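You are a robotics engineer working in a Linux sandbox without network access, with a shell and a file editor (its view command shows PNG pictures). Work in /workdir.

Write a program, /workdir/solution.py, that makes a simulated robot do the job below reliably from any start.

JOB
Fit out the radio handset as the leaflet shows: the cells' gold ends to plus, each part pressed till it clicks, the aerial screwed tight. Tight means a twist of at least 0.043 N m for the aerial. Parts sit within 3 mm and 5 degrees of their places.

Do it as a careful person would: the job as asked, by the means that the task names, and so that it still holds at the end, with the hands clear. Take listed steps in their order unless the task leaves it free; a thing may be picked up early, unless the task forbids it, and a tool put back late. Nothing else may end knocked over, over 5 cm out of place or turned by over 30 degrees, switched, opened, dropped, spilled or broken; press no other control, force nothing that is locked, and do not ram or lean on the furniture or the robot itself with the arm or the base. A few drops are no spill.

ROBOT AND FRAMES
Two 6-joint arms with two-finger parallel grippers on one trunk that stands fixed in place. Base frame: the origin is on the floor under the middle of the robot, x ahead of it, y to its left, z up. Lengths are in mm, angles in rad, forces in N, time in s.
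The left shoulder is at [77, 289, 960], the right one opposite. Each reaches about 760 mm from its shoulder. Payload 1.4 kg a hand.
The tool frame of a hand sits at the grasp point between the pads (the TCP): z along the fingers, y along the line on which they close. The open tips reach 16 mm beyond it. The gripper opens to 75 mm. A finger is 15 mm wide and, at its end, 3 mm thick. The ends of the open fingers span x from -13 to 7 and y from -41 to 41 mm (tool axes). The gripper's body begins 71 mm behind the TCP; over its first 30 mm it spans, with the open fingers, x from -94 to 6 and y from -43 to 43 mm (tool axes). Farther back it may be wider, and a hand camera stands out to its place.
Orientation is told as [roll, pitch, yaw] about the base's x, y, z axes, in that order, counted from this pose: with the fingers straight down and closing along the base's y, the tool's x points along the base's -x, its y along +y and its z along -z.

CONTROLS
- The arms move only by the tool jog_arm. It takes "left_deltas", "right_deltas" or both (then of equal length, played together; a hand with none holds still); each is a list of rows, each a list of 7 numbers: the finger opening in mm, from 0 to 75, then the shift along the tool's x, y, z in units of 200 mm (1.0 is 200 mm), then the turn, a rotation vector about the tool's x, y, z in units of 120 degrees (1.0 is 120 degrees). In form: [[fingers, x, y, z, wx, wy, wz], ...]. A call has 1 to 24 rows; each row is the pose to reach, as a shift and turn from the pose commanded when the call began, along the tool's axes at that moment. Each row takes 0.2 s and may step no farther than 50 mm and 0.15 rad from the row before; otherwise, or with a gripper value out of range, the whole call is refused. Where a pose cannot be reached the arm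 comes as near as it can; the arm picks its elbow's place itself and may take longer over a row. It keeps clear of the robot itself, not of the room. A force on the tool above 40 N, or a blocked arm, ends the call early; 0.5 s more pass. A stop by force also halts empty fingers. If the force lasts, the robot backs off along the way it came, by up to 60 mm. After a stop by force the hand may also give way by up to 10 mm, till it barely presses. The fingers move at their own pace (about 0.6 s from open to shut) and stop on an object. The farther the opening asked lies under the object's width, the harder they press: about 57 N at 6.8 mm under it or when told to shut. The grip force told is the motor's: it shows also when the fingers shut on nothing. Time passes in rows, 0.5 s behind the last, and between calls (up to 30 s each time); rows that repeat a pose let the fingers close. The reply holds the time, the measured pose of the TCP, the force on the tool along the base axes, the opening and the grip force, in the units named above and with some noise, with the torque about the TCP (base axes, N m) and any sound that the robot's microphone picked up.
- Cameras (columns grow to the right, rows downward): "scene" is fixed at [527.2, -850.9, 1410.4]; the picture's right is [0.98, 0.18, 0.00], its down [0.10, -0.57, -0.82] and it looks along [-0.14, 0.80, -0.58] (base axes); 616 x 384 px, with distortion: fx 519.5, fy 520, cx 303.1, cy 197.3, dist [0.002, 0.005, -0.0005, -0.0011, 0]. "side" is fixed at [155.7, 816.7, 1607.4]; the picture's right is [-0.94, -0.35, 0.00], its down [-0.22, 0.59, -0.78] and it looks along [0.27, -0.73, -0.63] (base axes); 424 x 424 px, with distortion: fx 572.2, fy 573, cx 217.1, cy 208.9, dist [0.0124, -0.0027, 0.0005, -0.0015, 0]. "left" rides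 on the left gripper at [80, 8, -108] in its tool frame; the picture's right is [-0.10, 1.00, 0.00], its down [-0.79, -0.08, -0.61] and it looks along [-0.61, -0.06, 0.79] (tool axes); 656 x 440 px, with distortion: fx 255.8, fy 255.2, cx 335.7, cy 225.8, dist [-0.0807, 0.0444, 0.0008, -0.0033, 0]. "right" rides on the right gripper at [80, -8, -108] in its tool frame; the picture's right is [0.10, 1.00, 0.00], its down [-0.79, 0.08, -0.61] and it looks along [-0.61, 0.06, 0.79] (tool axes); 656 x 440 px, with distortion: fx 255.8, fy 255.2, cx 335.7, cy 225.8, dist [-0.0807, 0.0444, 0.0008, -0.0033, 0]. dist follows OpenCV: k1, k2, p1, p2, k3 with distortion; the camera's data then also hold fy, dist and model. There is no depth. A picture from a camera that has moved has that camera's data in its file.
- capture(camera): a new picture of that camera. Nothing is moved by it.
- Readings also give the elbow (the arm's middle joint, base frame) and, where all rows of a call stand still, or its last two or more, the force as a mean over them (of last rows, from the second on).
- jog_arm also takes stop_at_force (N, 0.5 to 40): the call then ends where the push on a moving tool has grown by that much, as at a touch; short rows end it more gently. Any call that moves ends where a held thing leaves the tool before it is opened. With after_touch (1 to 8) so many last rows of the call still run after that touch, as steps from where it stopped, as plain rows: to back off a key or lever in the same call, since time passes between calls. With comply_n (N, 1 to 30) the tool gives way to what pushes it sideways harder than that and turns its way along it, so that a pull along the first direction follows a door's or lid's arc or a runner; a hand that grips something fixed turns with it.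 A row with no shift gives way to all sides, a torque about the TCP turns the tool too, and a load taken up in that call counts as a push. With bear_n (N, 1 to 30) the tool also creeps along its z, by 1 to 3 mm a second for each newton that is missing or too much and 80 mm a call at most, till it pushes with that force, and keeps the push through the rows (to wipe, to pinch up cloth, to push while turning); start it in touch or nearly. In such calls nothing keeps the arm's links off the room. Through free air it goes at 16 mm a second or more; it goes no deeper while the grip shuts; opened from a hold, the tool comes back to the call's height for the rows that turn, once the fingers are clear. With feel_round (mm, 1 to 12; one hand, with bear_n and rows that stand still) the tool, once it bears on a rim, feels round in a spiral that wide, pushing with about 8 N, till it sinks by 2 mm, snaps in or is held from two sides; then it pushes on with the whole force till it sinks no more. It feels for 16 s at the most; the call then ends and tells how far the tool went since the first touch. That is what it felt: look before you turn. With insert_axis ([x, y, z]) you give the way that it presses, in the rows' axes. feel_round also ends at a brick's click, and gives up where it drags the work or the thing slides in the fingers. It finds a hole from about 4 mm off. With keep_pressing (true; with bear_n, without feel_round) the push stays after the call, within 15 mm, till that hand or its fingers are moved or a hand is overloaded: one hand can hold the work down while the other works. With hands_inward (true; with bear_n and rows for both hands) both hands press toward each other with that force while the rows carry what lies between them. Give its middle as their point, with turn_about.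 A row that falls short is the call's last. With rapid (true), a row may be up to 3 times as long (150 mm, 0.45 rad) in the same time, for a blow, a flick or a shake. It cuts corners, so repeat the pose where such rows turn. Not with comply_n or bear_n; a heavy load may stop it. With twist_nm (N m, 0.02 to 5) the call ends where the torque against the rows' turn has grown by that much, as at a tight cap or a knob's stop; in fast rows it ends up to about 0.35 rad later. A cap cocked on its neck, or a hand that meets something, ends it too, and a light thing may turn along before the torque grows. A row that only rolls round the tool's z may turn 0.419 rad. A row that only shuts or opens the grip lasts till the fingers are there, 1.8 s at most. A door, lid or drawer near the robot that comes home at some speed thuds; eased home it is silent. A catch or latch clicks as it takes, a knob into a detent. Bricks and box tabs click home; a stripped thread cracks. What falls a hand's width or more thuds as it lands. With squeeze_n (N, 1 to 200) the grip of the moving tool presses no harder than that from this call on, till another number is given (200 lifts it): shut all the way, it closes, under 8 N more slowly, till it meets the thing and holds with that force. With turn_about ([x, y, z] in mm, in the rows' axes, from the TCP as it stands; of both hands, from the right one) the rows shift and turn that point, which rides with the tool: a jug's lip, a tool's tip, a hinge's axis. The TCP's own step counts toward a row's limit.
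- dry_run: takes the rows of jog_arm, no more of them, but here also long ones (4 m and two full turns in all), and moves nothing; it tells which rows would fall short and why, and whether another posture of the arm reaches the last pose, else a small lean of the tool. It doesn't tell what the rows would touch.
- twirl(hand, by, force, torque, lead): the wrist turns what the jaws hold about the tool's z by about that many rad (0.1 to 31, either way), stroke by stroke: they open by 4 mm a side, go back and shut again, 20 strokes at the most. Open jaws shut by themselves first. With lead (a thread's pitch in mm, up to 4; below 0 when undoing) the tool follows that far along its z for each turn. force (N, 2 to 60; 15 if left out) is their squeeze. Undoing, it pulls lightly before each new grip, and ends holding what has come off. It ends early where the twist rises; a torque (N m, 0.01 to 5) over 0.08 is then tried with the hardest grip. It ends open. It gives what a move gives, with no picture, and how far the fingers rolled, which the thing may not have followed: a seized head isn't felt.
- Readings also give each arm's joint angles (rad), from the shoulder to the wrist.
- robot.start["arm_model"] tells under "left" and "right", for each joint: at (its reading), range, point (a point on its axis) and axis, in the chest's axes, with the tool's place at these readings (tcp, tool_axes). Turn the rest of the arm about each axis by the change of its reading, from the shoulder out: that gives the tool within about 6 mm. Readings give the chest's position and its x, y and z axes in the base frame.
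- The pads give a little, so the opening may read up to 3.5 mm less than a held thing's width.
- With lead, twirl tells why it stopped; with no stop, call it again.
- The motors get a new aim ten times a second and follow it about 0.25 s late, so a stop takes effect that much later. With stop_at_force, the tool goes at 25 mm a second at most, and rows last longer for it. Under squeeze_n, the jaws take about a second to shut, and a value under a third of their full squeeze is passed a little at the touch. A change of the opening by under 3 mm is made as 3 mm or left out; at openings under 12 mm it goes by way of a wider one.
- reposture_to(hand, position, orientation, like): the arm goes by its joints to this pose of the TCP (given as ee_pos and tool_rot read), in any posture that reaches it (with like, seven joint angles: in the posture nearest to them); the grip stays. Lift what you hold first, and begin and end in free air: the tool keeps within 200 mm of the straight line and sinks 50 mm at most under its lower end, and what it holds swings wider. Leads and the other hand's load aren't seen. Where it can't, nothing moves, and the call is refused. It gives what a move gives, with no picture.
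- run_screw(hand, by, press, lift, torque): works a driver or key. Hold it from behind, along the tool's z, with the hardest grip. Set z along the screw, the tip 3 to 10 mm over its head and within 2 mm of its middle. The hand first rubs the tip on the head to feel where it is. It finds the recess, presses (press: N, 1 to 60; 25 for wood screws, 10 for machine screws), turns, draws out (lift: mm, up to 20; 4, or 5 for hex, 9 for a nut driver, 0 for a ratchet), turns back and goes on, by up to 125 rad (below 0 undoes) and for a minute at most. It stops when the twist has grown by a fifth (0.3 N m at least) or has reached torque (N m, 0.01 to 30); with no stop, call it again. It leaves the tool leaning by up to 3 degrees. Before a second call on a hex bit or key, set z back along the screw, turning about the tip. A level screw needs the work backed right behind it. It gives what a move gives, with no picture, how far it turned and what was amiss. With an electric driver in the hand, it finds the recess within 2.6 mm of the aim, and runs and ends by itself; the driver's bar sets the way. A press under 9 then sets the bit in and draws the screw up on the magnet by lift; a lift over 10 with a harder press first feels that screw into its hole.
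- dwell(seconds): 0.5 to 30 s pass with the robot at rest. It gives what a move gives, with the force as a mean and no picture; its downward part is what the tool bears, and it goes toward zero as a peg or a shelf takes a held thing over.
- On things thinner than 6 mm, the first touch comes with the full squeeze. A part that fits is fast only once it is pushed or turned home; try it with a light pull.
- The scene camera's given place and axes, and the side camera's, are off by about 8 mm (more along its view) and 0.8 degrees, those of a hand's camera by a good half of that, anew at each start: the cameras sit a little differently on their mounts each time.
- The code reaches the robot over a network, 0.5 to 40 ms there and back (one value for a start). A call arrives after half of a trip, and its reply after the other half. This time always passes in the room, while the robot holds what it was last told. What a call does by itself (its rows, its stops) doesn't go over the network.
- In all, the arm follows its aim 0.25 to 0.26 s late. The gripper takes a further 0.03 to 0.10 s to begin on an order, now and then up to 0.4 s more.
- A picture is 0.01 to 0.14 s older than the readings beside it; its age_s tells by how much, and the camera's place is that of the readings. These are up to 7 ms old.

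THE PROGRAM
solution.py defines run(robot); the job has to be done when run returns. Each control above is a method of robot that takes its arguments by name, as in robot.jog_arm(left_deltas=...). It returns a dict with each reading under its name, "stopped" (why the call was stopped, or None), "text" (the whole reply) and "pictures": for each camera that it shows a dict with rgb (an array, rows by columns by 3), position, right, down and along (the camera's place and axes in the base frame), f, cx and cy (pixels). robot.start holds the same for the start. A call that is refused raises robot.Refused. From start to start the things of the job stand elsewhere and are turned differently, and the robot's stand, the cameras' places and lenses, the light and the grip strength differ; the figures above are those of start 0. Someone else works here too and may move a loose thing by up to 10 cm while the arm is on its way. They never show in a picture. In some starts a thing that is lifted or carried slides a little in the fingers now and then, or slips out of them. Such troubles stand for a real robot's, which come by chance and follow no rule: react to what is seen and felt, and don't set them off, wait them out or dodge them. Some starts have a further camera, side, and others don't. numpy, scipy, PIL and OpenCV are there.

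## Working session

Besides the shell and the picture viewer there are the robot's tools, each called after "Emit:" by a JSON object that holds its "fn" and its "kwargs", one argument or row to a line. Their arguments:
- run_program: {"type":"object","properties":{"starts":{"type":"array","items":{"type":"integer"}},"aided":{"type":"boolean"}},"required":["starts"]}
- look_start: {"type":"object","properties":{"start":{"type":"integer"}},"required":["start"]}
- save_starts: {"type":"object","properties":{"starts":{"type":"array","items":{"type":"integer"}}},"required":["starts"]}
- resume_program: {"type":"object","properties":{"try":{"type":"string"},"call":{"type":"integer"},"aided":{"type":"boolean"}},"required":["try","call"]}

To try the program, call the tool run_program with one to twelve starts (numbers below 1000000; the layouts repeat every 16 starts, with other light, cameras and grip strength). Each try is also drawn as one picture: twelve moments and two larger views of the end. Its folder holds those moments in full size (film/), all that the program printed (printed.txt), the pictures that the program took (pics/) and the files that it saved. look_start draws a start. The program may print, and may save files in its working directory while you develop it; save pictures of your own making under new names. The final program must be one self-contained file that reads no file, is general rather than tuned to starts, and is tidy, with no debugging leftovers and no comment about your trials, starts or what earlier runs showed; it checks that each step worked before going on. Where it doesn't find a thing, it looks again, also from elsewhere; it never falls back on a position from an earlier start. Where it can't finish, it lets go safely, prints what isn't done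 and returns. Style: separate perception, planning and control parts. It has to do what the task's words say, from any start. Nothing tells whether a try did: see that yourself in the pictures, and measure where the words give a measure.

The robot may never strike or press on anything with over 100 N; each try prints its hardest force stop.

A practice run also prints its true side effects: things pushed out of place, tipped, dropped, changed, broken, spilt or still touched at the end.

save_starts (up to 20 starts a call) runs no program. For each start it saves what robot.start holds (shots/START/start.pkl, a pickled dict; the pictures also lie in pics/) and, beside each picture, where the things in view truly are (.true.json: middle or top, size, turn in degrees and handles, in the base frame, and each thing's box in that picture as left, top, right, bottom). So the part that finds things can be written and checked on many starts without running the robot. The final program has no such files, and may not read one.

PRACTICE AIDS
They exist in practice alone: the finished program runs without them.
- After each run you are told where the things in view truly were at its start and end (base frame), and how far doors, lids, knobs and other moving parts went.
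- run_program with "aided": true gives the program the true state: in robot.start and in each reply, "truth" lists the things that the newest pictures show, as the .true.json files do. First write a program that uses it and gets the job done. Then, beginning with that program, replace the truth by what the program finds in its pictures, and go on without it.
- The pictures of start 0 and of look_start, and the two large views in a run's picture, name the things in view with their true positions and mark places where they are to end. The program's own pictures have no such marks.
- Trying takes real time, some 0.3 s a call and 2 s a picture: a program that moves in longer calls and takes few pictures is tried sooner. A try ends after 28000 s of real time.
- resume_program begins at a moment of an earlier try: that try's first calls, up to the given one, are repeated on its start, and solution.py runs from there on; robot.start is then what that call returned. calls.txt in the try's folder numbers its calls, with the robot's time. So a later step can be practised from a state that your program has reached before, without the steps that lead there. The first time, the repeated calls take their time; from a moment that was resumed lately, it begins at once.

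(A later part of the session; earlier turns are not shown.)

```bash
cd /workdir && cat src/31_clearance.py src/32_holds.py
```

```text
# ======================================================================================
# Planning: the things on the table, and how near the arm comes to them
# ======================================================================================

HANDSET_BODY = ((-85, 85), (-56, 56), (0, FACE))
# spans of what stands on the face: socket, boss, stud, and on each side stick, bay wall and cell clips
HANDSET_SOLIDS = ([((-51.5, -28.5), (33.5, 48.5), (FACE, 38)), ((-9, 9), (31, 49), (FACE, 34)),
                   ((-3, 3), (37, 43), (FACE, 42))]
                  + [span for x in (-1, 1) for span in (
                      ((60 * x - 11, 60 * x + 11), (-19, 3), (FACE, 37)),
                      ((60 * x - 3, 60 * x + 3), (-11, -5), (FACE, 54)),
                      ((28 * x - 2, 28 * x + 2), (-45, 3), (FACE, 46)),
                      ((18.5 * x - 3, 18.5 * x + 3), (-46, 4), (FACE, 40)),
                      ((10 * x - 1.5, 10 * x + 1.5), (-28.5, -13.5), (FACE, 41)))])
# the coloured patches of the face
HANDSET_PATCHES = [("dark", block((-29.5, 29.5), (-46, 4), (FACE, 46))),
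                   ("dark", block((-51.5, -28.5), (33.5, 48.5), (FACE, 38))),
                   ("dark", lathe((FACE, 9), (34, 9)) + (0, 40, 0))] + [
    patch for colour, middle in RINGS.items()
    for patch in ((colour, lathe((0, RING_RADIUS)) + middle), ("dark", lathe((0, 15), (12, 4)) + middle))]
DARKS = {"dark", "black", "green"}


class Part:
    """A part of the job: its seat in the handset's frame, and where it lies while it is loose.

    travel is its way from the seat's mouth to home; once within entered mm of home it is inside. The hand has
    to be able to bring it to one of its stops: cells go in aslant, and a push does the last few mm."""

    def __init__(self, name, kind, seat, travel, entered):
        self.name, self.kind, self.seat, self.travel, self.entered = name, kind, seat, travel, entered
        self.stops = (shift(z=6.6) @ seat @ turn(Y, np.array([0.245, -0.245])) if kind is CELL
                      else shift(z=0.25 * travel) @ seat[None])
        self.pose, self.seated, self.fitted, self.attempts = None, False, False, 0

    def set_in(self):
        """Notes that the part is in its seat, and that no attempt has yet been made to get it home."""
        self.seated, self.attempts = True, 0


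def job_parts():
    """The parts in the leaflet's order."""
    return [Part("first cell", CELL, shift(-0.3, -6, 41), 12.0, 4.5),
            Part("second cell", CELL, shift(-0.3, -36, 41), 12.0, 4.5),
            Part("cover", COVER, shift(0, -21, 41.25), 17.0, 8.0),
            Part("crystal", CRYSTAL, shift(-40, 41, 42), 8.0, 4.5),
            Part("red knob", RED_KNOB, shift(-60, -8, 54.1), 10.0, 5.0),
            Part("blue knob", BLUE_KNOB, shift(60, -8, 54.1), 10.0, 5.0),
            Part("aerial", AERIAL, shift(0, 40, 84), 8.0, 5.3)]


class World:
    """What is known about the table."""

    def __init__(self, handset):
        self.handset, self.table, self.parts = handset, handset[2, 3], job_parts()
        self.holder, self.leaflet, self.clutter, self.ground = None, None, [], np.zeros((0, 3))

    @property
    def levels(self):
        return self.table, self.table + 2 * HOLDER.half[2]

    def place_of(self, part):
        return self.handset @ part.seat if part.seated else part.pose

    def others(self, part):
        return [(other.kind, self.place_of(other)) for other in self.parts
                if other is not part and self.place_of(other) is not None]

    def boxes(self, without=None):
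        boxes = [spanned(self.handset, *spans) for spans in [HANDSET_BODY] + HANDSET_SOLIDS] + self.clutter
        if self.leaflet is not None:
            boxes.append(self.leaflet)
        if self.holder is not None:
            boxes += [Box(self.holder, HOLDER.half), spanned(self.holder, (-27, 27), (-48, 48), (0, 15))]
        return boxes + [Box(T, kind.half) for kind, T in self.others(without)]

    def take_stock(self, views, rng, leniency=0.0):
        """Finds the loose parts and what else is in the way."""
        for kind in dict.fromkeys(part.kind for part in self.parts):
            parts = [part for part in self.parts if part.kind is kind]
            loose, seats = [part for part in parts if not part.seated], [self.place_of(p) for p in parts if p.seated]
            found = find_parts(views, kind, self.levels, (0.45 if kind is CELL else 0.62) - leniency) if loose else []
            #D if loose: log("  found", kind.name, [(np.round(T[:3, 3]).tolist(), round(float(m), 2)) for T, m in found])
            found = [T for T, _ in found if all(np.linalg.norm((T - seat)[:3, 3]) > 13 for seat in seats)]
            found = sorted(found[:len(loose)], key=lambda T: T[0, 3])
            found += [part.pose for part in loose if part.pose is not None and self.on_handset(part.pose)]
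            for part, T in zip(loose, found + [None] * len(loose)):
                part.pose = T
        if holders := find_parts(views, HOLDER, self.levels):
            self.holder = holders[0][0]
        self.clutter, self.leaflet = [], self.leaflet or find_leaflet(views, self.table, rng)
        self.ground = find_ground(views, self.table, [box for box in self.boxes() if box is not self.leaflet])
        self.clutter = find_clutter(views, self.table, self.boxes())

    def isolate(self, view, part, T):
        """The view, blind to the solids that may hide a part at pose T or look like it."""
        solids = [(colour, apply(self.handset, points)) for colour, points in HANDSET_PATCHES]
        solids += [(colour, apply(place, points)) for kind, place in self.others(part)
                   for colour, points in kind.pieces]
        eye, foot = view.pose[:3, 3], part.kind.foot(T)
        before = [points for _, points in solids if points[:, 2].max() > foot
                  and np.linalg.norm(points.mean(0) - eye) < np.linalg.norm(T[:3, 3] - eye)]
        return view.hide(before, [(own, [points for colour, points in solids if colour == own or {own, colour} <= DARKS])
                                  for own, _ in part.kind.pieces if own])

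    def on_handset(self, T):
        return bool(within(T[:3, 3], [spanned(self.handset, *HANDSET_BODY[:2], (FACE, 150))], 0.0))


def finger_balls():
    """Centres and radii of balls that fill the finger on the tool's +y side, y counted from its pad."""
    balls = []
    for z in (13.8, 10.0, 5.5, 0.0, -7.0, -16.0, -27.0, -41.0, -58.0):
        back, front, thick = (np.interp(-z, -FINGER[:, 0], column) for column in FINGER[:, 1:].T)
        balls += [(x, thick / 2, z, thick / 2) for x in np.linspace(back + thick / 2, front - thick / 2, 4)]
    return np.array(balls)


FINGER_BALLS = finger_balls()
# the gripper's body, its motor and its camera
BODY_BALLS = np.array([(x, y, -86, 20) for x in (-8, -44, -80) for y in (-32, 0, 32)]
                      + [(-44, 0, -125, 38), (-44, 0, -166, 42), (15, 0, -130, 22), (50, 0, -128, 22),
                         (88, 0, -118, 32)])


def hand_balls(opening):
    finger = FINGER_BALLS + (0, opening / 2, 0, 0)
    return np.vstack([finger, finger * (1, -1, 1, 1), BODY_BALLS])


def part_balls(kind, T):
    """Balls that fill a part at pose T."""
    radius = min(kind.half.min(), 8.0)
    spots = block(*(np.linspace(radius - half, half - radius, int(half / radius + 0.5)) for half in kind.half))
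    return np.column_stack([apply(T, spots), np.full(len(spots), radius)])


def arm_balls(model, q, balls):
    """Centres and radii of balls that ride with the tool, and of some along the forearm."""
    frames = [model.base @ frame for frame in link_poses(model.side, q)]
    elbow, knuckle, wrist = (frame[..., :3, 3] for frame in frames[2:5])
    links = np.stack([wrist, knuckle, (2 * knuckle + elbow) / 3, (knuckle + 2 * elbow) / 3], -2)
    return np.concatenate([apply(frames[-1], balls[:, :3]), links], -2), np.append(balls[:, 3], [45, 45, 55, 55])


def other_hand(side):
    """A box round the parked hand of the other arm."""
    return spanned(park_pose(side) @ shift(y=-2 * park_pose(side)[1, 3]), (-100, 110), (-60, 60), (-230, 20))


def clearance(centres, radii, boxes, most=40.0):
    """For each set of balls the least distance to any of the boxes."""
    least = np.full(centres.shape[:-2], most)
    low, high = (centres - radii[:, None]).min(-2), (centres + radii[:, None]).max(-2)
    for box in boxes:
        extent = np.abs(box.pose[:3, :3]) @ box.half + most
        near = ((low < box.pose[:3, 3] + extent) & (high > box.pose[:3, 3] - extent)).all(-1)
        beyond = np.abs(apply(inverse(box.pose), centres[near])) - box.half
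        distance = np.sqrt((np.maximum(beyond, 0) ** 2).sum(-1)) + np.minimum(beyond.max(-1), 0) - radii
        least[near] = np.minimum(least[near], distance.min(-1))
    return least


def height_over(centres, radii, level):
    return (centres[..., 2] - radii).min(-1) - level


def outward(side, T):
    """The level direction from an arm's foot to a pose."""
    return unit((T[..., :3, 3] - ARM_BASE * (1, SIDES[side], 1)) * (1, 1, 0))


def raised(model, T, height):
    """Tool poses with the fingertips so much higher, leaning outward as far as the arm needs to reach them."""
    tips, axis = shift(z=height) @ T @ pose(position=TIP_MIDDLE), np.cross(outward(model.side, T), Z)
    poses = np.array([pose((turn(axis, lean) @ T)[..., :3, :3], tips[..., :3, 3]) @ pose(position=-TIP_MIDDLE)
                      for lean in np.arange(0, 0.7, 0.08)])
    best = np.minimum(model.room(model.solve(poses)), 0.05).argmax(0)
    return np.take_along_axis(poses, best[None, ..., None, None], 0)[0]


def free_path(model, start, goal, balls, world, boxes):
    """Joint angles of a low way from start to goal that keeps clear of the boxes, or None."""
    def stations(q, steps):
        T = model.tool(q)
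        out = outward(model.side, T)
        aside = pose(position=np.array(steps) @ (-out, np.cross(Z, out))) @ T
        qs = model.solve(raised(model, aside[:, None], np.array([0, 20, 40, 65, 95, 135, 190]))).reshape(-1, 6)
        return np.vstack([q, qs[1:][model.room(qs[1:]) > 0.03]])

    def gaps(way):
        centres, radii = arm_balls(model, way, balls)
        return (np.minimum(clearance(centres, radii, boxes), height_over(centres, radii, world.table)),
                centres[..., :len(balls), 2].min(-1) - world.table)

    def cost(a, b, count):
        a, b = np.broadcast_arrays(a, b)
        way = np.linspace(a, b, count, axis=-2)
        gap, rise = gaps(way)
        wanted = np.minimum(*(end_gap + 0.3 * np.linalg.norm((way - end) * LEVERS, axis=-1)
                              for end, end_gap in zip((start, goal), end_gaps)))
        lack = np.maximum(np.minimum(wanted, 20.0) - gap, 0).max(-1)
        return np.linalg.norm((b - a) * LEVERS, axis=-1) * (1 + rise.mean(-1) / 200) + 60 * lack + 1e4 * (lack > 9)

    boxes = boxes + [other_hand(model.side)]
    end_gaps, count = gaps(np.array([start, goal]))[0], int(np.linalg.norm((goal - start) * LEVERS) / 35) + 5
    for steps in ([(0, 0), (50, 0), (120, 0)], block((0, 60), (0, -60, 60))):
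        first, last = stations(start, steps), stations(goal, steps)
        total = cost(start, first, 8)[:, None] + cost(first[:, None], last, count) + cost(last, goal, 8)
        i, j = np.unravel_index(total.argmin(), total.shape)
        if total[i, j] < 1e4:
            return np.array([first[i], last[j], goal])
    return None


# ======================================================================================
# Planning: how to hold a part, and by way of which resting places it gets to its seat
# ======================================================================================

# the tool's pose in the part's frame, the width between the pads, and what speaks against it
Hold = collections.namedtuple("Hold", "tool width cost")
# how a part is to be taken; with a skew the closing fingers first turn it by that angle
Grip = collections.namedtuple("Grip", "cost side hold tool skew")
WIDE_OPEN = 75.0
FINGER_GAP = 6.0
RELAY_COST = 6.0
HOPELESS = 1e3
AERIAL_GRIP = np.array([0.0, 0.0, -33.0])
TURN_STEP, LONGEST_STROKE, SCREW_OPENING = np.radians(7.5), 13, 28.0


def tip_pose(spot, heading, lean, depth=0.0):
    """Tool pose whose fingertips reach so many mm beyond a spot."""
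    return hand_pose(spot, heading, lean) @ pose(position=depth * Z - TIP_MIDDLE)


def pinches(width, headings, leans, spots, depths, cost=0.0):
    """Holds for all of these headings, leans, spots and depths; the earlier depths are the better."""
    return [Hold(tip_pose(spot, heading, lean, depth), width, cost + 0.4 * rank)
            for heading in np.radians(headings) for lean in np.radians(leans)
            for spot in spots for rank, depth in enumerate(depths)]


def aerial_pinches(leans, spare=0.0):
    """Holds on the aerial's base, as deep as they may be if its top is to stay so many mm more off the palm."""
    depths = np.minimum(5.0, 74 - spare - (AERIAL.half[2] - AERIAL_GRIP[2]) * np.cos(np.radians(leans)))
    return [Hold(tip_pose(AERIAL_GRIP, 0.0, lean, depth), 14.5, 0.1 * (5 - depth))
            for lean, depth in zip(np.radians(leans), depths)]


def turns_about(axis, count):
    return turn(axis, np.linspace(0, 2 * np.pi, count, endpoint=False))


SOME_LEAN, FAR_LEAN = np.arange(-30, 46, 7.5), np.arange(20, 51, 5)
KNOB_HOLDS = pinches(17.5, [0], np.arange(-180, 180, 7.5), [(0, 0, 6.5)], [7, 3.5])
HOLDS = {
    CELL: (pinches(14, [0, 180], SOME_LEAN, [(0, 0, 0)], [4.5, 3, 2])
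           + pinches(14, [0, 180], FAR_LEAN, [(-17, 0, 0), (17, 0, 0)], [3], 4.0)
           + pinches(50, [90, 270], [0], [(0, 0, 0)], [3, 1.5], 2.0)),
    COVER: (pinches(53.8, [0, 180], SOME_LEAN, [(0, 0, 3)], [7])
            + pinches(64.8, [90, 270], SOME_LEAN, [(0, 0, 3)], [7], 0.4)
            + pinches(53.8, [0, 180], FAR_LEAN, [(-22, 0, 4), (22, 0, 4)], [5], 4.0)
            + pinches(64.8, [90, 270], FAR_LEAN, [(0, -17, 4), (0, 17, 4)], [5], 4.0)),
    CRYSTAL: (pinches(16, [90], np.arange(-90, 90, 7.5), [(0, 0, 6)], [4, 2, 0])
              + [hold._replace(tool=turn(X, np.pi / 2) @ hold.tool)
                 for hold in pinches(24, [0], SOME_LEAN, [(0, 0, 0)], [2, 0], 1.0)]),
    RED_KNOB: KNOB_HOLDS,
    BLUE_KNOB: KNOB_HOLDS,
    AERIAL: aerial_pinches(np.r_[-135:-44:7.5, 22.5:136:7.5]),
}
SCREW_HOLDS = aerial_pinches([28, 34, 40, 46], 2.0)
# the turns of a part that make no difference to it
SYMMETRIES = {
    CELL: turns_about(X, 36),
    COVER: turns_about(Z, 2),
    CRYSTAL: np.concatenate([turns_about(Z, 2), turns_about(Z, 2) @ turn(X, np.pi)]),
    RED_KNOB: turns_about(Z, 36),
    BLUE_KNOB: turns_about(Z, 36),
    AERIAL: turns_about(Z, 36),
}


def pose_costs(model, tools, opening, world, boxes):
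    """What speaks against bringing the tool down to each of these poses."""
    costs = np.full(tools.shape[:-2], HOPELESS)
    slant, bank = np.pi - tilt_of(tools), np.abs(tools[..., 2, 1])
    usable = (slant < 1.1) & (bank < 0.3)
    q = model.solve(tools[usable])
    room = np.minimum(model.room(q), model.room(model.solve(shift(z=25) @ tools[usable] @ shift(z=3))) + 0.02)
    centres, radii = arm_balls(model, q[room > 0.06], hand_balls(opening))
    usable[usable], room = room > 0.06, room[room > 0.06]
    radii = radii + np.clip(0.5 * (radii - 2.5), 0, 4)
    gap = np.minimum(clearance(centres, radii, boxes + [other_hand(model.side)], 5.0),
                     3 * height_over(centres, radii, world.table) + 0.5)
    costs[usable] = np.where(gap > 0, 0.1 / (room - 0.03) + 1.5 * slant[usable] ** 2 + 8 * bank[usable]
                             + 1.5 / (np.abs(gap) + 0.5), HOPELESS)
    return costs


def skewed_width(width, skew):
    """How far the fingers have to open for a part that lies askew between them."""
    return width / np.cos(skew) + 20 * np.abs(np.tan(skew))


def squared(held, planned):
    """A part's pose in the tool frame once the pads have centred it and lined it up as in the planned pose."""
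    swing = untwist(held @ inverse(planned))[4]
    return shift(held[0, 3], planned[1, 3], held[2, 3]) @ turn(Y, swing) @ pose(planned[:3, :3])


def resting_places(world, part, count=6):
    """Poses in which a part may be put down for a new grip, on free spots between the other things."""
    kind, spots = part.kind, world.ground
    gap = clearance(spots[:, None] + 8 * Z, np.array([np.linalg.norm(kind.half[:2])]), world.boxes(part), 50.0)
    spots, gap = spots[gap > 14], gap[gap > 14]
    stretch = np.linalg.norm(spots[:, None, :2] - ARM_BASE[:2] * ((1, 1), (1, -1)), axis=-1)
    to_seat = np.linalg.norm(spots - (world.handset @ part.seat)[:3, 3], axis=1)
    worth = gap - np.maximum(stretch - 480, 0) @ (0.15, 0.15) - np.maximum(stretch.min(1) - 480, 0) - 0.05 * to_seat
    chosen = []
    while len(chosen) < count and len(spots):
        chosen.append(spots[worth.argmax()])
        keep = np.linalg.norm(spots - chosen[-1], axis=1) > 60
        spots, worth = spots[keep], worth[keep]
    if kind is CRYSTAL:
        chosen += [apply(T, other.half * Z) for other, T in world.others(part) if other is COVER]
    if kind.axis is Z:
        rests = [kind.rests[0]] + [T @ kind.rests[2] for T in turns_about(Z, 8) if kind is not AERIAL]
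    else:
        headings = turn(Z, np.radians(np.arange(0, 360 if kind is CELL else 180, 22.5)))
        rests = [T @ rest for T in headings for rest in kind.rests[:2]]
    return np.array([pose(position=spot) @ rest for spot in chosen for rest in rests]).reshape(-1, 4, 4)


class Route:
    """The cheapest series of grips that brings a loose part to its seat."""

    def __init__(self, models, world, part):
        self.models, self.world, self.part = models, world, part
        self.holds, self.boxes = HOLDS[part.kind], world.boxes(part)
        self.hold_cost = np.array([hold.cost for hold in self.holds])

    def costs(self, side, places, holds, play=2 * FINGER_GAP, skew=0.0):
        """For each place and hold: the least cost over the part's symmetries, and the tool's pose for it."""
        tools = places[:, None, None] @ SYMMETRIES[self.part.kind] @ np.array([hold.tool for hold in holds])[:, None]
        if skew:
            tools = about(apply(tools, TIP_MIDDLE[None])[..., 0, :], skew) @ tools
        costs, widths = np.full(tools.shape[:3], HOPELESS), skewed_width(np.array([hold.width for hold in holds]), skew)
        for width in set(widths[widths < WIDE_OPEN - FINGER_GAP]):
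            costs[:, widths == width] = pose_costs(self.models[side], tools[:, widths == width],
                                                   min(width + play, WIDE_OPEN), self.world, self.boxes)
        return costs.min(-1), np.take_along_axis(tools, costs.argmin(-1)[..., None, None, None], 2)[:, :, 0]

    def seating(self, side, holds):
        """For each hold the cost of bringing the part to its best stop, and the tool's pose there."""
        costs, tools = self.costs(side, self.world.handset @ self.part.stops, holds, 5.0)
        off_centre = np.array([hold.cost > 3 for hold in holds])
        grazing_view = np.maximum(-tools[..., 2, 0] - 0.55, 0)
        costs = 1.5 * costs + 8 * off_centre + 30 * grazing_view
        return costs.min(0), tools[costs.argmin(0), np.arange(len(holds))]

    def seat_cost(self):
        return {side: self.seating(side, self.holds)[0] for side in self.models}

    def relays(self):
        """Resting places, what it costs to go on from each, and each arm's costs for each hold there."""
        places = resting_places(self.world, self.part)
        costs = {side: self.costs(side, places, self.holds)[0] for side in self.models}
        onward = np.full(len(places), HOPELESS)
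        for _ in range(3):
            onward = RELAY_COST + np.min([(costs[side] + self.hold_cost + self.finish(side, costs, onward)).min(1)
                                          for side in costs], 0)
        return places, onward, costs

    def finish(self, side, costs, onward):
        return np.minimum(self.seat_cost[side], (costs[side] + onward[:, None]).min(0, initial=HOPELESS))

    def grips(self, skew, finish, failed):
        """Each arm's best way to take the part; grips like those that failed count as worse."""
        for side in self.models:
            (costs,), (tools,) = self.costs(side, self.part.pose[None], self.holds, skew=skew)
            costs = costs + self.hold_cost + finish[side] + 8 * abs(skew)
            for grip in failed:
                costs += 2.0 * (grip.side == side) * (np.linalg.norm((tools - grip.tool)[:, :3, :3], axis=(1, 2)) < 0.3)
            best = costs.argmin()
            yield Grip(costs[best], side, self.holds[best], tools[best], skew)

    def grip(self, failed=()):
        """How best to take the part where it lies; None if there is no way."""
        cost = operator.attrgetter("cost")
        best = min(self.grips(0.0, self.seat_cost, failed), key=cost)
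        if best.cost > RELAY_COST + 5:
            _, onward, costs = self.relays
            finish = {side: self.finish(side, costs, onward) for side in self.models}
            best = min((grip for skew in (0.0, -0.3, 0.3, -0.6, 0.6) for grip in self.grips(skew, finish, failed)),
                       key=cost)
        return best if best.cost < HOPELESS else None

    def relay(self, side, hold):
        """The cost of putting the part down from this hold on the best resting place, and the tool's pose there."""
        places, onward, _ = self.relays
        costs, tools = self.costs(side, places, [hold], 8.0)
        return min(zip(costs[:, 0] + np.minimum(onward, 100.0), tools[:, 0]), key=operator.itemgetter(0),
                   default=(HOPELESS, None))

    def destination(self, side, hold, trusted=True):
        """Whether the part in this hold goes to its seat now, and the tool's pose; None if it can go nowhere.
        A hold that is not trusted is changed for another if that can be done."""
        (cost,), (tool,) = self.seating(side, [hold])
        options = [(cost + (0 if trusted else 0.3 * HOPELESS), tool, True)]
        if options[0][0] > RELAY_COST + 4:
            options.append((*self.relay(side, hold), False))
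        cost, tool, seats = min(options, key=operator.itemgetter(0))
        return (seats, tool) if cost < HOPELESS else None


def widest_opening(model, grip, world, boxes):
    """The opening for the way down to a grip: as much play round the part as its neighbours allow."""
    width = skewed_width(grip.hold.width, grip.skew)
    openings = np.minimum(width + 2 * FINGER_GAP + np.array([8.0, 4.0, 0.0]), WIDE_OPEN)
    costs = [pose_costs(model, grip.tool[None], opening, world, boxes)[0] for opening in openings]
    return next(opening for opening, cost in zip(openings, costs) if cost < costs[-1] + 0.3)


def plan_poke(models, world, part, spot, opening):
    """The arm and the tool's pose, in the handset's frame, to press on a spot of a seated part, and the
    fingertips' lowest point; None if there is no way. A cell is straddled, since tips would slide off it."""
    headings = np.arange(0, 360, 180 if opening else 15)
    headings, leans = np.radians(block(headings, np.arange(-22.5, 46, 7.5))).T
    points = np.column_stack([TIP_MIDDLE[0] + 5.5 * np.sign(leans), 0 * leans, TIP + 0 * leans])
    tools = hand_pose(spot, headings, leans) @ pose(position=-points)
    costs = {side: pose_costs(model, world.handset @ shift(z=2) @ tools, opening, world, world.boxes(part))
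             + 2 * np.abs(leans) for side, model in models.items()}
    side = min(costs, key=lambda side: costs[side].min())
    best = costs[side].argmin()
    return (side, tools[best], points[best]) if costs[side][best] < HOPELESS else None


def next_aim(sight, misses):
    """Where to aim a part, from its seat's middle, after misses that each hold an aim and where the part came
    down on the rim. The seat's place is least sure along the camera's line of sight."""
    spots = block(*[np.linspace(-5, 5, 41)] * 2)
    odds = (1 + (spots @ sight / 2.0) ** 2 + (spots @ (-sight[1], sight[0]) / 1.5) ** 2) ** -2
    for _, landing in misses:
        odds *= 1 - 0.82 * np.exp(-(np.linalg.norm(spots - landing, axis=1) / 1.25) ** 4)
    drift = sum(np.clip(landing - aim, -1.5, 1.5) for aim, landing in misses) / (len(misses) + 2)
    return spots[ndimage.gaussian_filter(odds.reshape(41, 41), 3.0).argmax()] - drift


def best_stroke(model, world, part, tool):
    """Of the turns of a tool pose about the aerial's axis, the one from which the hand can turn on clockwise
    the best: that pose, the angle of the stroke and its worth."""
    tools = about((world.handset @ part.seat)[:3, 3], np.arange(0, 2 * np.pi - 0.01, TURN_STEP)) @ tool
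    costs = pose_costs(model, shift(z=1.0) @ tools, SCREW_OPENING, world, world.boxes(part))
    ahead = np.array([np.roll(costs, step) for step in range(LONGEST_STROKE + 1)])
    open_way = np.cumprod(ahead < 8.0, 0)
    steps = open_way.sum(0) - 1
    worth = steps - 2 * (ahead * open_way).sum(0) / np.maximum(steps + 1, 1)
    best = np.where(steps < 0, -costs - HOPELESS, worth).argmax()
    return tools[best], max(steps[best], 0) * TURN_STEP, worth[best]


def plan_stroke(models, world, part):
    """The arm, the tool's first pose in the handset's frame and the angle of the best stroke for screwing
    the aerial in; None if there is none."""
    options = [(side, *best_stroke(models[side], world, part, world.handset @ shift(z=1.0) @ part.seat @ hold.tool))
               for side in models for hold in SCREW_HOLDS]
    options = [option for option in options if option[2] > 0.35]
    if not options:
        return None
    side, tool, angle, _ = max(options, key=operator.itemgetter(3))
    return side, inverse(world.handset) @ tool, angle
```

```bash
cd /workdir && cat src/20_view.py src/21_handset.py src/23_outline.py src/24_hand.py
```

```text
# ======================================================================================
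# Perception: pictures
# ======================================================================================

# hue and its tolerance in degrees, range of saturation, range of brightness
COLOURS = {
    "red": (0, 13, 0.38, 1.0, 0.15, 9.0),
    "blue": (221, 16, 0.30, 1.0, 0.15, 9.0),
    "orange": (22, 6.5, 0.45, 1.0, 0.35, 9.0),
    "wood": (31, 6, 0.28, 0.60, 0.45, 9.0),
    "gold": (46, 10, 0.38, 1.0, 0.30, 9.0),
    "green": (138, 42, 0.11, 1.0, 0.12, 0.75),
    "black": (0, 180, 0.0, 0.25, 0.0, 0.47),
    "dark": (0, 180, 0.0, 1.0, 0.0, 0.50),
    "pale": (0, 180, 0.0, 0.16, 0.55, 9.0),
}


def white_of(picture):
    """The colour that bright, pale surfaces have in a picture."""
    sample = cv2.blur(np.asarray(picture["rgb"], np.float32), (5, 5))[::4, ::4].reshape(-1, 3)
    level = sample.mean(-1)
    pale = (np.ptp(sample, axis=-1) < 0.35 * level) & (sample.max(-1) < 250)
    if pale.sum() > 100:
        sample, level = sample[pale], level[pale]
    return np.maximum(np.median(sample[level >= 0.6 * np.percentile(level, 97)], 0), 1.0)


class View:
    """A white-balanced picture, its lens, and the pose of the camera that took it."""

    def __init__(self, picture, white=None):
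        self.focal = np.array([picture["f"], picture.get("fy", picture["f"])])
        self.centre = np.array([picture["cx"], picture["cy"]])
        self.dist = np.array(picture.get("dist", np.zeros(5)), float)
        axes = np.array([picture["right"], picture["down"], picture["along"]], float).T
        self.pose = pose(Rotation.from_matrix(axes).as_matrix(), picture["position"])
        self._paint(picture["rgb"] / (white_of(picture) if white is None else white))

    def _paint(self, rgb):
        self.rgb = np.float32(rgb)
        self.grey = self.rgb.mean(-1)
        self.hsv = np.moveaxis(cv2.cvtColor(cv2.GaussianBlur(self.rgb, (0, 0), 0.8), cv2.COLOR_RGB2HSV), -1, 0)
        self.hidden, self.lookalikes = np.zeros(self.grey.shape, np.uint8), {}
        self._masks, self._likenesses = {}, {}

    def repainted(self, rgb):
        """Another picture through the same lens, in the camera's own frame."""
        other = self.placed(np.eye(4))
        other._paint(rgb)
        return other

    def placed(self, T):
        """The same view in a frame in which its camera has pose T."""
        other = copy.copy(self)
        other.pose = T
        return other

    def pixels(self, points):
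        """Pixels of points given in the camera's frame."""
        k1, k2, p1, p2, k3 = self.dist
        x, y = np.moveaxis(np.clip(points[..., :2] / np.maximum(points[..., 2:], 1e-3), -3, 3), -1, 0)
        r2 = x * x + y * y
        gain = 1 + r2 * (k1 + r2 * (k2 + r2 * k3))
        return self.centre + self.focal * np.stack([x * gain + 2 * p1 * x * y + p2 * (r2 + 2 * x * x),
                                                    y * gain + 2 * p2 * x * y + p1 * (r2 + 2 * y * y)], -1)

    def project(self, points):
        return self.pixels(apply(inverse(self.pose), points))

    def rays(self, pixels):
        """Directions, in the camera's frame, in which these pixels look."""
        pixels = np.asarray(pixels, float)
        lens = np.array([[self.focal[0], 0, self.centre[0]], [0, self.focal[1], self.centre[1]], [0, 0, 1]])
        flat = cv2.undistortPointsIter(pixels.reshape(-1, 1, 2), lens, self.dist, None, None, (3, 30, 1e-8))
        return np.concatenate([flat.reshape(pixels.shape), np.ones(pixels.shape[:-1] + (1,))], -1)

    def on_level(self, pixels, height):
        """Points at this height that the pixels show."""
        rays = self.rays(pixels) @ self.pose[:3, :3].T
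        return self.pose[:3, 3] + rays * (height - self.pose[2, 3]) / np.minimum(rays[..., 2:], -1e-3)

    def inside(self, pixels, margin=2):
        size = np.array(self.grey.shape[::-1])
        return ((pixels >= margin) & (pixels <= size - 1 - margin)).all(-1)

    @staticmethod
    def sample(image, pixels):
        """Values of an image at a two-dimensional array of pixels."""
        return cv2.remap(image, pixels.astype(np.float32), None, cv2.INTER_LINEAR, borderMode=cv2.BORDER_REPLICATE)

    def mask(self, colour):
        """255 where the picture has this colour, else 0."""
        if colour not in self._masks:
            hue, width, dull, vivid, dark, bright = COLOURS[colour]
            h, s, v = self.hsv
            match = (np.abs((h - hue + 180) % 360 - 180) <= width) & (s >= dull) & (s <= vivid)
            match &= (v >= dark) & (v <= bright)
            self._masks[colour] = np.uint8(255) * match
        return self._masks[colour]

    def likeness(self, colour):
        """How near each pixel comes to a colour, from 0 to 1, in shade as in light."""
        if colour not in self._likenesses:
            hue, width, dull, vivid, _, bright = COLOURS[colour]
            h, s, v = self.hsv
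            self._likenesses[colour] = (ramp(np.abs((h - hue + 180) % 360 - 180), 1.8 * width, width)
                                        * ramp(s, 0.35 * dull - 0.01, 1.1 * dull) * ramp(s, 1.6 * vivid, vivid)
                                        * ramp(v, 1.6 * bright, 0.6 * bright))
        return self._likenesses[colour]

    def covered_by(self, solids):
        """255 where these convex solids show, or nearly."""
        cover = np.zeros_like(self.hidden)
        for points in solids:
            if apply(inverse(self.pose), points)[:, 2].min() > 10:
                cv2.fillConvexPoly(cover, cv2.convexHull(np.int32(np.round(self.project(points)))), 255)
        return cv2.dilate(cover, np.ones((5, 5), np.uint8))

    def hide(self, solids, lookalikes=()):
        """A copy of the view that is blind where these solids are, and blind to a colour where its lookalikes are."""
        other = copy.copy(self)
        other.hidden = self.hidden | self.covered_by(solids)
        other.lookalikes = {colour: self.covered_by(alike) for colour, alike in lookalikes}
        return other

    def blind_to(self, colour):
        return self.hidden | self.lookalikes[colour] if colour in self.lookalikes else self.hidden


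def ramp(values, none, full):
    return np.clip((values - none) / (full - none), 0, 1)


def peak_offset(before, top, after):
    """Where a parabola through three neighbouring values has its top."""
    return 0.5 * (before - after) / np.minimum(before - 2 * top + after, -1e-9)


# ======================================================================================
# Perception: the handset. Its frame lies on the table under its middle, with x toward the
# blue stick and y toward the aerial.
# ======================================================================================

FACE = 30.0
RINGS = {"red": np.array([-60.0, -8.0, FACE]), "blue": np.array([60.0, -8.0, FACE])}
RING_PLACES = np.array(list(RINGS.values()))
RING_RADIUS = 18.92
RING_TINT = {"red": np.float32([1.0, -0.5, -0.5]), "blue": np.float32([-0.8, -0.2, 1.0])}
# text, middle, width and height of the lettering on the face
WORDS = (("CRYSTAL", -40.08, 28.47, 30.2, 5.3), ("AERIAL", -0.18, 25.48, 27.4, 5.5),
         ("TWIN", 33.10, 40.14, 21.0, 6.0), ("STICK", 58.66, 40.21, 24.4, 6.1),
         ("DRIVE", -60.29, -35.81, 22.6, 5.7), ("TURN", 59.48, -35.81, 20.8, 5.4))
PRINT_STEP = 0.4


def face_grid(x, y, columns, rows):
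    """Points of the face in a patch of so many steps to each side of (x, y)."""
    u, v = np.meshgrid(np.arange(-columns, columns + 1), np.arange(rows, -rows - 1, -1))
    return np.stack([x + PRINT_STEP * u, y + PRINT_STEP * v, np.full(u.shape, FACE)], -1)


@functools.cache
def lettering(text, width, height):
    """How dark lettering of this size looks, with a small border round it."""
    sheet = np.zeros((200, 160 * len(text)), np.uint8)
    cv2.putText(sheet, text, (20, 150), cv2.FONT_HERSHEY_DUPLEX, 4, 255, 14, cv2.LINE_AA)
    left, top, wide, high = cv2.boundingRect(sheet)
    scale = np.array([wide / width, -high / height])
    sheet = cv2.GaussianBlur(sheet.astype(np.float32), (0, 0), 0.3 * scale[0], sigmaY=-0.3 * scale[1])
    grid = face_grid(0, 0, int((width / 2 + 1.5) / PRINT_STEP), int((height / 2 + 1.5) / PRINT_STEP))
    return -View.sample(sheet, grid[..., :2] * scale + (left + wide / 2 - 0.5, top + high / 2 - 0.5))


def find_words(view, to_camera, reach):
    """Places on the face and pixels of the words that show within reach mm of where they should."""
    places, pixels, margin = [], [], int(reach / PRINT_STEP) + 2
    for text, x, y, width, height in WORDS:
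        pattern = lettering(text, width, height)
        grid = view.pixels(apply(to_camera, face_grid(x, y, pattern.shape[1] // 2 + margin,
                                                      pattern.shape[0] // 2 + margin)))
        zoom = [np.linalg.norm(np.diff(grid, axis=a), axis=-1).mean() for a in (1, 0)]
        letters = grid[margin:-margin, margin:-margin]
        if min(zoom) < 0.16 or not view.inside(letters, 0).all() or view.sample(view.hidden, letters).mean() > 50:
            continue
        pattern = cv2.GaussianBlur(pattern, (0, 0), 0.9 / zoom[0], sigmaY=0.9 / zoom[1])
        score = cv2.matchTemplate(view.sample(view.grey, grid), pattern, cv2.TM_CCOEFF_NORMED)
        _, best, _, (column, row) = cv2.minMaxLoc(score)
        if best > 0.7 and 0 < column < 2 * margin and 0 < row < 2 * margin:
            du = column + peak_offset(*score[row, column - 1:column + 2]) - margin
            dv = row + peak_offset(*score[row - 1:row + 2, column]) - margin
            places.append((x, y, FACE))
            pixels.append(view.pixels(apply(to_camera, (x + du * PRINT_STEP, y - dv * PRINT_STEP, FACE))))
    return np.reshape(places, (-1, 3)), np.reshape(pixels, (-1, 2))


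def find_ring_edges(view, to_camera, reach):
    """Places, pixels and outward directions in the picture of points on the coloured rings' rims."""
    angles = np.linspace(0, 2 * np.pi, 32, endpoint=False)
    spokes = np.stack([np.cos(angles), np.sin(angles), 0 * angles], -1)
    radii = RING_RADIUS + np.arange(-reach - 2.4, reach + 2.5, 0.2)
    rows, found = np.arange(len(angles)), []
    for colour, middle in RINGS.items():
        grid = view.pixels(apply(to_camera, middle + spokes[:, None] * radii[:, None]))
        rgb = ndimage.gaussian_filter1d(view.sample(view.rgb, grid), 2.5, axis=1)
        tint, grey = rgb @ RING_TINT[colour], rgb.min(-1)
        fall = -np.gradient(tint, axis=1)
        at = 12 + fall[:, 12:-12].argmax(1)
        inner, outer = tint[rows, at - 10], tint[rows, at + 10]
        good = ((inner - outer > 0.12) & (outer < 0.5 * inner) & (grey[rows, at + 10] > 1.2 * grey[rows, at - 10])
                & (at > 12) & (at < len(radii) - 13) & view.inside(grid).all(1)
                & (view.sample(view.hidden, grid)[rows, at] == 0))
        radius = radii[at] + 0.2 * np.clip(peak_offset(*(fall[rows, at + k] for k in (-1, 0, 1))), -1, 1)
        places = middle + RING_RADIUS * spokes
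        along = view.pixels(apply(to_camera, places + np.cross(Z, spokes))) - view.pixels(apply(to_camera, places))
        found.append(np.hstack([places, view.pixels(apply(to_camera, middle + radius[:, None] * spokes)),
                                unit(along[:, ::-1] * (1, -1))])[good])
    return np.split(np.vstack(found), (3, 5), axis=1)


def track_handset(view, camera, doubt):
    """Refines a camera's pose in the handset's frame, which may be off by doubt mm.

    Returns the pose and the information on its twist, or None if too little of the face shows."""
    prior, x = spread([2 * doubt] * 3, [doubt / 100] * 3), np.zeros(6)
    for reach in (doubt, max(doubt / 2, 2.5), 2.0, 1.5):
        to_camera = inverse(camera @ twist(x))
        words, word_pixels = find_words(view, to_camera, reach)
        rim, rim_pixels, outward = find_ring_edges(view, to_camera, reach)
        if 6 * len(words) + len(rim) < 20:
            return None

        def residuals(xs):
            shown = view.pixels(apply(inverse(camera @ twist(xs)), np.vstack([words, rim])))
            return np.hstack([(shown[:, :len(words)] - word_pixels).reshape(len(xs), -1) / 0.25,
                              ((shown[:, len(words):] - rim_pixels) * outward).sum(-1) / 0.5])

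        x, information, errors = robust_fit(residuals, x, [0.01] * 3 + [1e-4] * 3, prior)
    words_met = (np.abs(errors[:2 * len(words)]).reshape(-1, 2).max(1) < 3).sum()
    rim_met = (np.abs(errors[2 * len(words):]) < 2).sum()
    if words_met < 1 or 6 * words_met + rim_met < max(26, 0.6 * (6 * len(words) + len(rim))):
        return None
    return camera @ twist(x), information


def ring_blobs(view, colour):
    """Middle pixels and long radii of the blobs of a colour that surround something dark."""
    mask = view.mask(colour)
    blobs = []
    for contour in cv2.findContours(mask, cv2.RETR_EXTERNAL, cv2.CHAIN_APPROX_NONE)[0]:
        hull = cv2.convexHull(contour)
        if len(hull) >= 6 and cv2.contourArea(hull) > 80:
            filled = cv2.fillConvexPoly(np.zeros_like(mask), hull, 1) > 0
            if 0.2 < mask[filled].mean() / 255 < 0.85:
                middle, axes, _ = cv2.fitEllipse(hull)
                blobs.append((middle, max(axes) / 2))
    return blobs


def find_handset(view):
    """Searches the whole picture; returns what track_handset does, for a handset that lies flat."""
    for (red, red_size), (blue, blue_size) in itertools.product(ring_blobs(view, "red"), ring_blobs(view, "blue")):
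        rays = view.rays([red, blue]) @ view.pose[:3, :3].T
        if unit(rays)[:, 2].max() > -0.25:
            continue
        rays /= -rays[:, 2:]
        span = rays[1] - rays[0]
        rays *= np.linalg.norm(RINGS["blue"] - RINGS["red"]) / max(np.linalg.norm(span), 1e-6)
        radii = np.array([red_size, blue_size]) * (rays @ view.pose[:3, 2]) / view.focal[0]
        if (np.abs(np.log(radii / RING_RADIUS)) > 0.45).any():
            continue
        handset = (pose(position=view.pose[:3, 3] + rays[0]) @ turn(Z, np.arctan2(span[1], span[0]))
                   @ pose(position=-RINGS["red"]))
        found = track_handset(view, inverse(handset) @ view.pose, 7.0)
        if found and tilt_of(view.pose @ inverse(found[0])) < 0.2:
            return found
    return None


# ======================================================================================
# Perception: outlines of the parts
# ======================================================================================

def lathe(*rings):
    """Points of a round solid about z, from the heights and radii of its rings."""
    angles = np.linspace(0, 2 * np.pi, 28, endpoint=False)
    return np.vstack([np.stack([r * np.cos(angles), r * np.sin(angles), np.full(len(angles), z)], -1)
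                      for z, r in rings])


def block(*spans):
    """Corners of a box from its span along each axis."""
    return np.array(list(itertools.product(*spans)), float)


def outline(view, T, pieces):
    """Points on the visible edges of convex pieces at pose T; a piece without a colour only hides others.

    Yields for each stretch its colour, the points in the part's frame, their pixels, and the directions in
    the picture in which the colour ends."""
    shown = [view.project(apply(T, points)) for _, points in pieces]
    corners = [cv2.convexHull(p.astype(np.float32), returnPoints=False)[:, 0] for p in shown]
    distances = [np.linalg.norm(apply(T, points.mean(0)) - view.pose[:3, 3]) for _, points in pieces]
    for index, (colour, points) in enumerate(pieces):
        if colour is None:
            continue
        ring = np.append(corners[index], corners[index][0])
        sides = np.diff(shown[index][ring], axis=0)
        run = np.append(0, np.cumsum(np.linalg.norm(sides, axis=1)))
        count = int(np.clip(run[-1] / 2, 12, 80))
        at = (np.arange(count) + 0.5) * run[-1] / count
        places = np.stack([np.interp(at, run, points[ring, k]) for k in range(3)], -1)
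        outward = unit(sides[np.clip(np.searchsorted(run, at) - 1, 0, len(sides) - 1)][:, ::-1] * (1, -1))
        pixels = view.project(apply(T, places))
        stretches = [[colour, 1, np.ones(count, bool)]]
        for other, (other_colour, _) in enumerate(pieces):
            if other != index:
                hull = shown[other][corners[other]].astype(np.float32)
                depth = np.array([cv2.pointPolygonTest(hull, p, True) for p in (pixels + 1.5 * outward).tolist()])
                stretches[0][2] &= depth < -1
                if other_colour not in (None, colour) and distances[other] > distances[index]:
                    stretches.append([other_colour, -1, depth > 2.5])
        for shade, sign, keep in stretches:
            keep = keep & view.inside(pixels, 4) & (view.sample(view.blind_to(shade), pixels[None])[0] == 0)
            if keep.any():
                yield shade, places[keep], pixels[keep], sign * outward[keep]


def edge_offsets(view, colour, pixels, outward, reach):
    """How far out from each pixel a patch of this colour ends; NaN where it does not nearby."""
    steps = np.arange(-reach - 2.5, reach + 2.6, 0.5)
    like = view.sample(view.likeness(colour), pixels[:, None] + outward[:, None] * steps[:, None])
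    fall = (like[:, :-8] + like[:, 2:-6] - like[:, 6:-2] - like[:, 8:]) / 2
    ends = (fall[:, 1:-1] > 0.2) & (fall[:, 1:-1] >= np.maximum(fall[:, :-2], fall[:, 2:]))
    middles = steps[5:-5]
    offsets, found = middles[(ends * fall[:, 1:-1] / (1 + (middles / reach) ** 2)).argmax(1)], ends.any(1)
    window = np.linspace(-2.5, 2.5, 11)
    for _ in range(3):
        rgb = view.sample(view.rgb, pixels[:, None] + outward[:, None] * (offsets[:, None] + window)[..., None])
        beyond = rgb[:, -2:].mean(1, keepdims=True)
        contrast = rgb[:, :2].mean(1, keepdims=True) - beyond
        strength = np.maximum((contrast ** 2).sum(-1), 1e-6)
        share = np.clip(((rgb - beyond) * contrast).sum(-1) / strength, 0, 1)
        offsets = offsets + 5.5 * (share.mean(1) - 0.5)
    return np.where(found & (strength[:, 0] > 0.03), offsets, np.nan)


def fit_outline(views, pieces, guess, prior, reach, slack=0.01):
    """Moves a part from a guessed pose till its outline meets the edges in the views.

    prior is the information on a twist in the axes of the views' frame, about the part's origin;
    reach is how many mm the guess may be off, slack by how many the views may disagree. Returns
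    the pose, the share of the outline that met an edge less the share that lies within a larger
    patch, and the information gained."""
    anchor = pose(position=guess[:3, 3])
    zooms = [view.focal[0] / np.linalg.norm(view.pose[:3, 3] - guess[:3, 3]) for view in views]
    # each view has a shift of its own, and a swelling of its outlines
    prior = linalg.block_diag(prior, spread(*[(slack * zoom, slack * zoom, 0.4) for zoom in zooms]))

    def moved(xs):
        return anchor @ twist(xs[..., :6]) @ inverse(anchor) @ guess

    x = np.zeros(len(prior))
    for millimetres in (reach, reach / 2, 1.5, 1.0):
        edges, sought, spilt = [], 0, 0
        for index, (view, zoom) in enumerate(zip(views, zooms)):
            own = slice(6 + 3 * index, 8 + 3 * index)
            for colour, places, pixels, outward in outline(view, moved(x), pieces):
                pixels = pixels + x[own]
                offsets = edge_offsets(view, colour, pixels, outward, np.ceil(max(2.0, millimetres * zoom)))
                good = ~np.isnan(offsets)
                edges.append((view, own, places[good], (pixels + offsets[:, None] * outward)[good], outward[good]))
                sought += len(good)
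                spilt += (view.sample(view.mask(colour), (pixels + 3 * outward)[None])[0][~good] > 127).sum()
        if sum(len(edge[2]) for edge in edges) < 8:
            return guess, 0.0, np.zeros((6, 6))

        def residuals(xs):
            poses = moved(xs)
            return np.hstack([((view.project(apply(poses, places)) + xs[:, None, own] - pixels) * outward).sum(-1)
                              + xs[:, None, own.stop] for view, own, places, pixels, outward in edges]) / 0.6

        steps = [0.01] * 3 + [1e-4] * 3 + [0.01] * (len(x) - 6)
        x, information, errors = robust_fit(residuals, x, steps, prior, rounds=3)
    match = ((np.abs(errors) < 2.1).sum() - spilt) / sought
    return moved(x), match, information[:6, :6]


# ======================================================================================
# Perception: the hand's own shape, in the tool's frame
# ======================================================================================

TIP = 15.3
TIP_MIDDLE = np.array([0.6, 0.0, TIP])
# sections of a finger: z, x of its back and of its front, thickness
FINGER = np.array([[TIP, -4.9, 6.1, 2.9], [0.0, -18.5, 6.5, 5.0], [-13.0, -29.0, 7.0, 7.4], [-20.0, -35.0, 7.0, 9.8],
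                   [-38.0, -55.0, 7.0, 17.0], [-55.0, -88.0, 7.0, 24.0], [-71.0, -90.0, 7.0, 24.5]])
PALM = block((-94, 8), (-47, 47), (-101, -60))


def hand_mask(view, mount, opening, margin=2):
    """255 where the hand fills the picture of its own camera."""
    mask = np.zeros(view.grey.shape, np.uint8)
    sections = [block((back, front), (opening / 2, opening / 2 + thick), (z,)) for z, back, front, thick in FINGER]
    solids = [np.vstack(pair) * (1, sign, 1) for pair in itertools.pairwise(sections) for sign in (1, -1)]
    for solid in solids + [PALM]:
        corners = view.pixels(apply(inverse(mount), solid))
        cv2.fillConvexPoly(mask, cv2.convexHull(np.int32(np.round(corners))), 255)
    mask[int(corners[:, 1].min()) + 60:] = 255
    return cv2.dilate(mask, np.ones((2 * margin + 1,) * 2, np.uint8))
```

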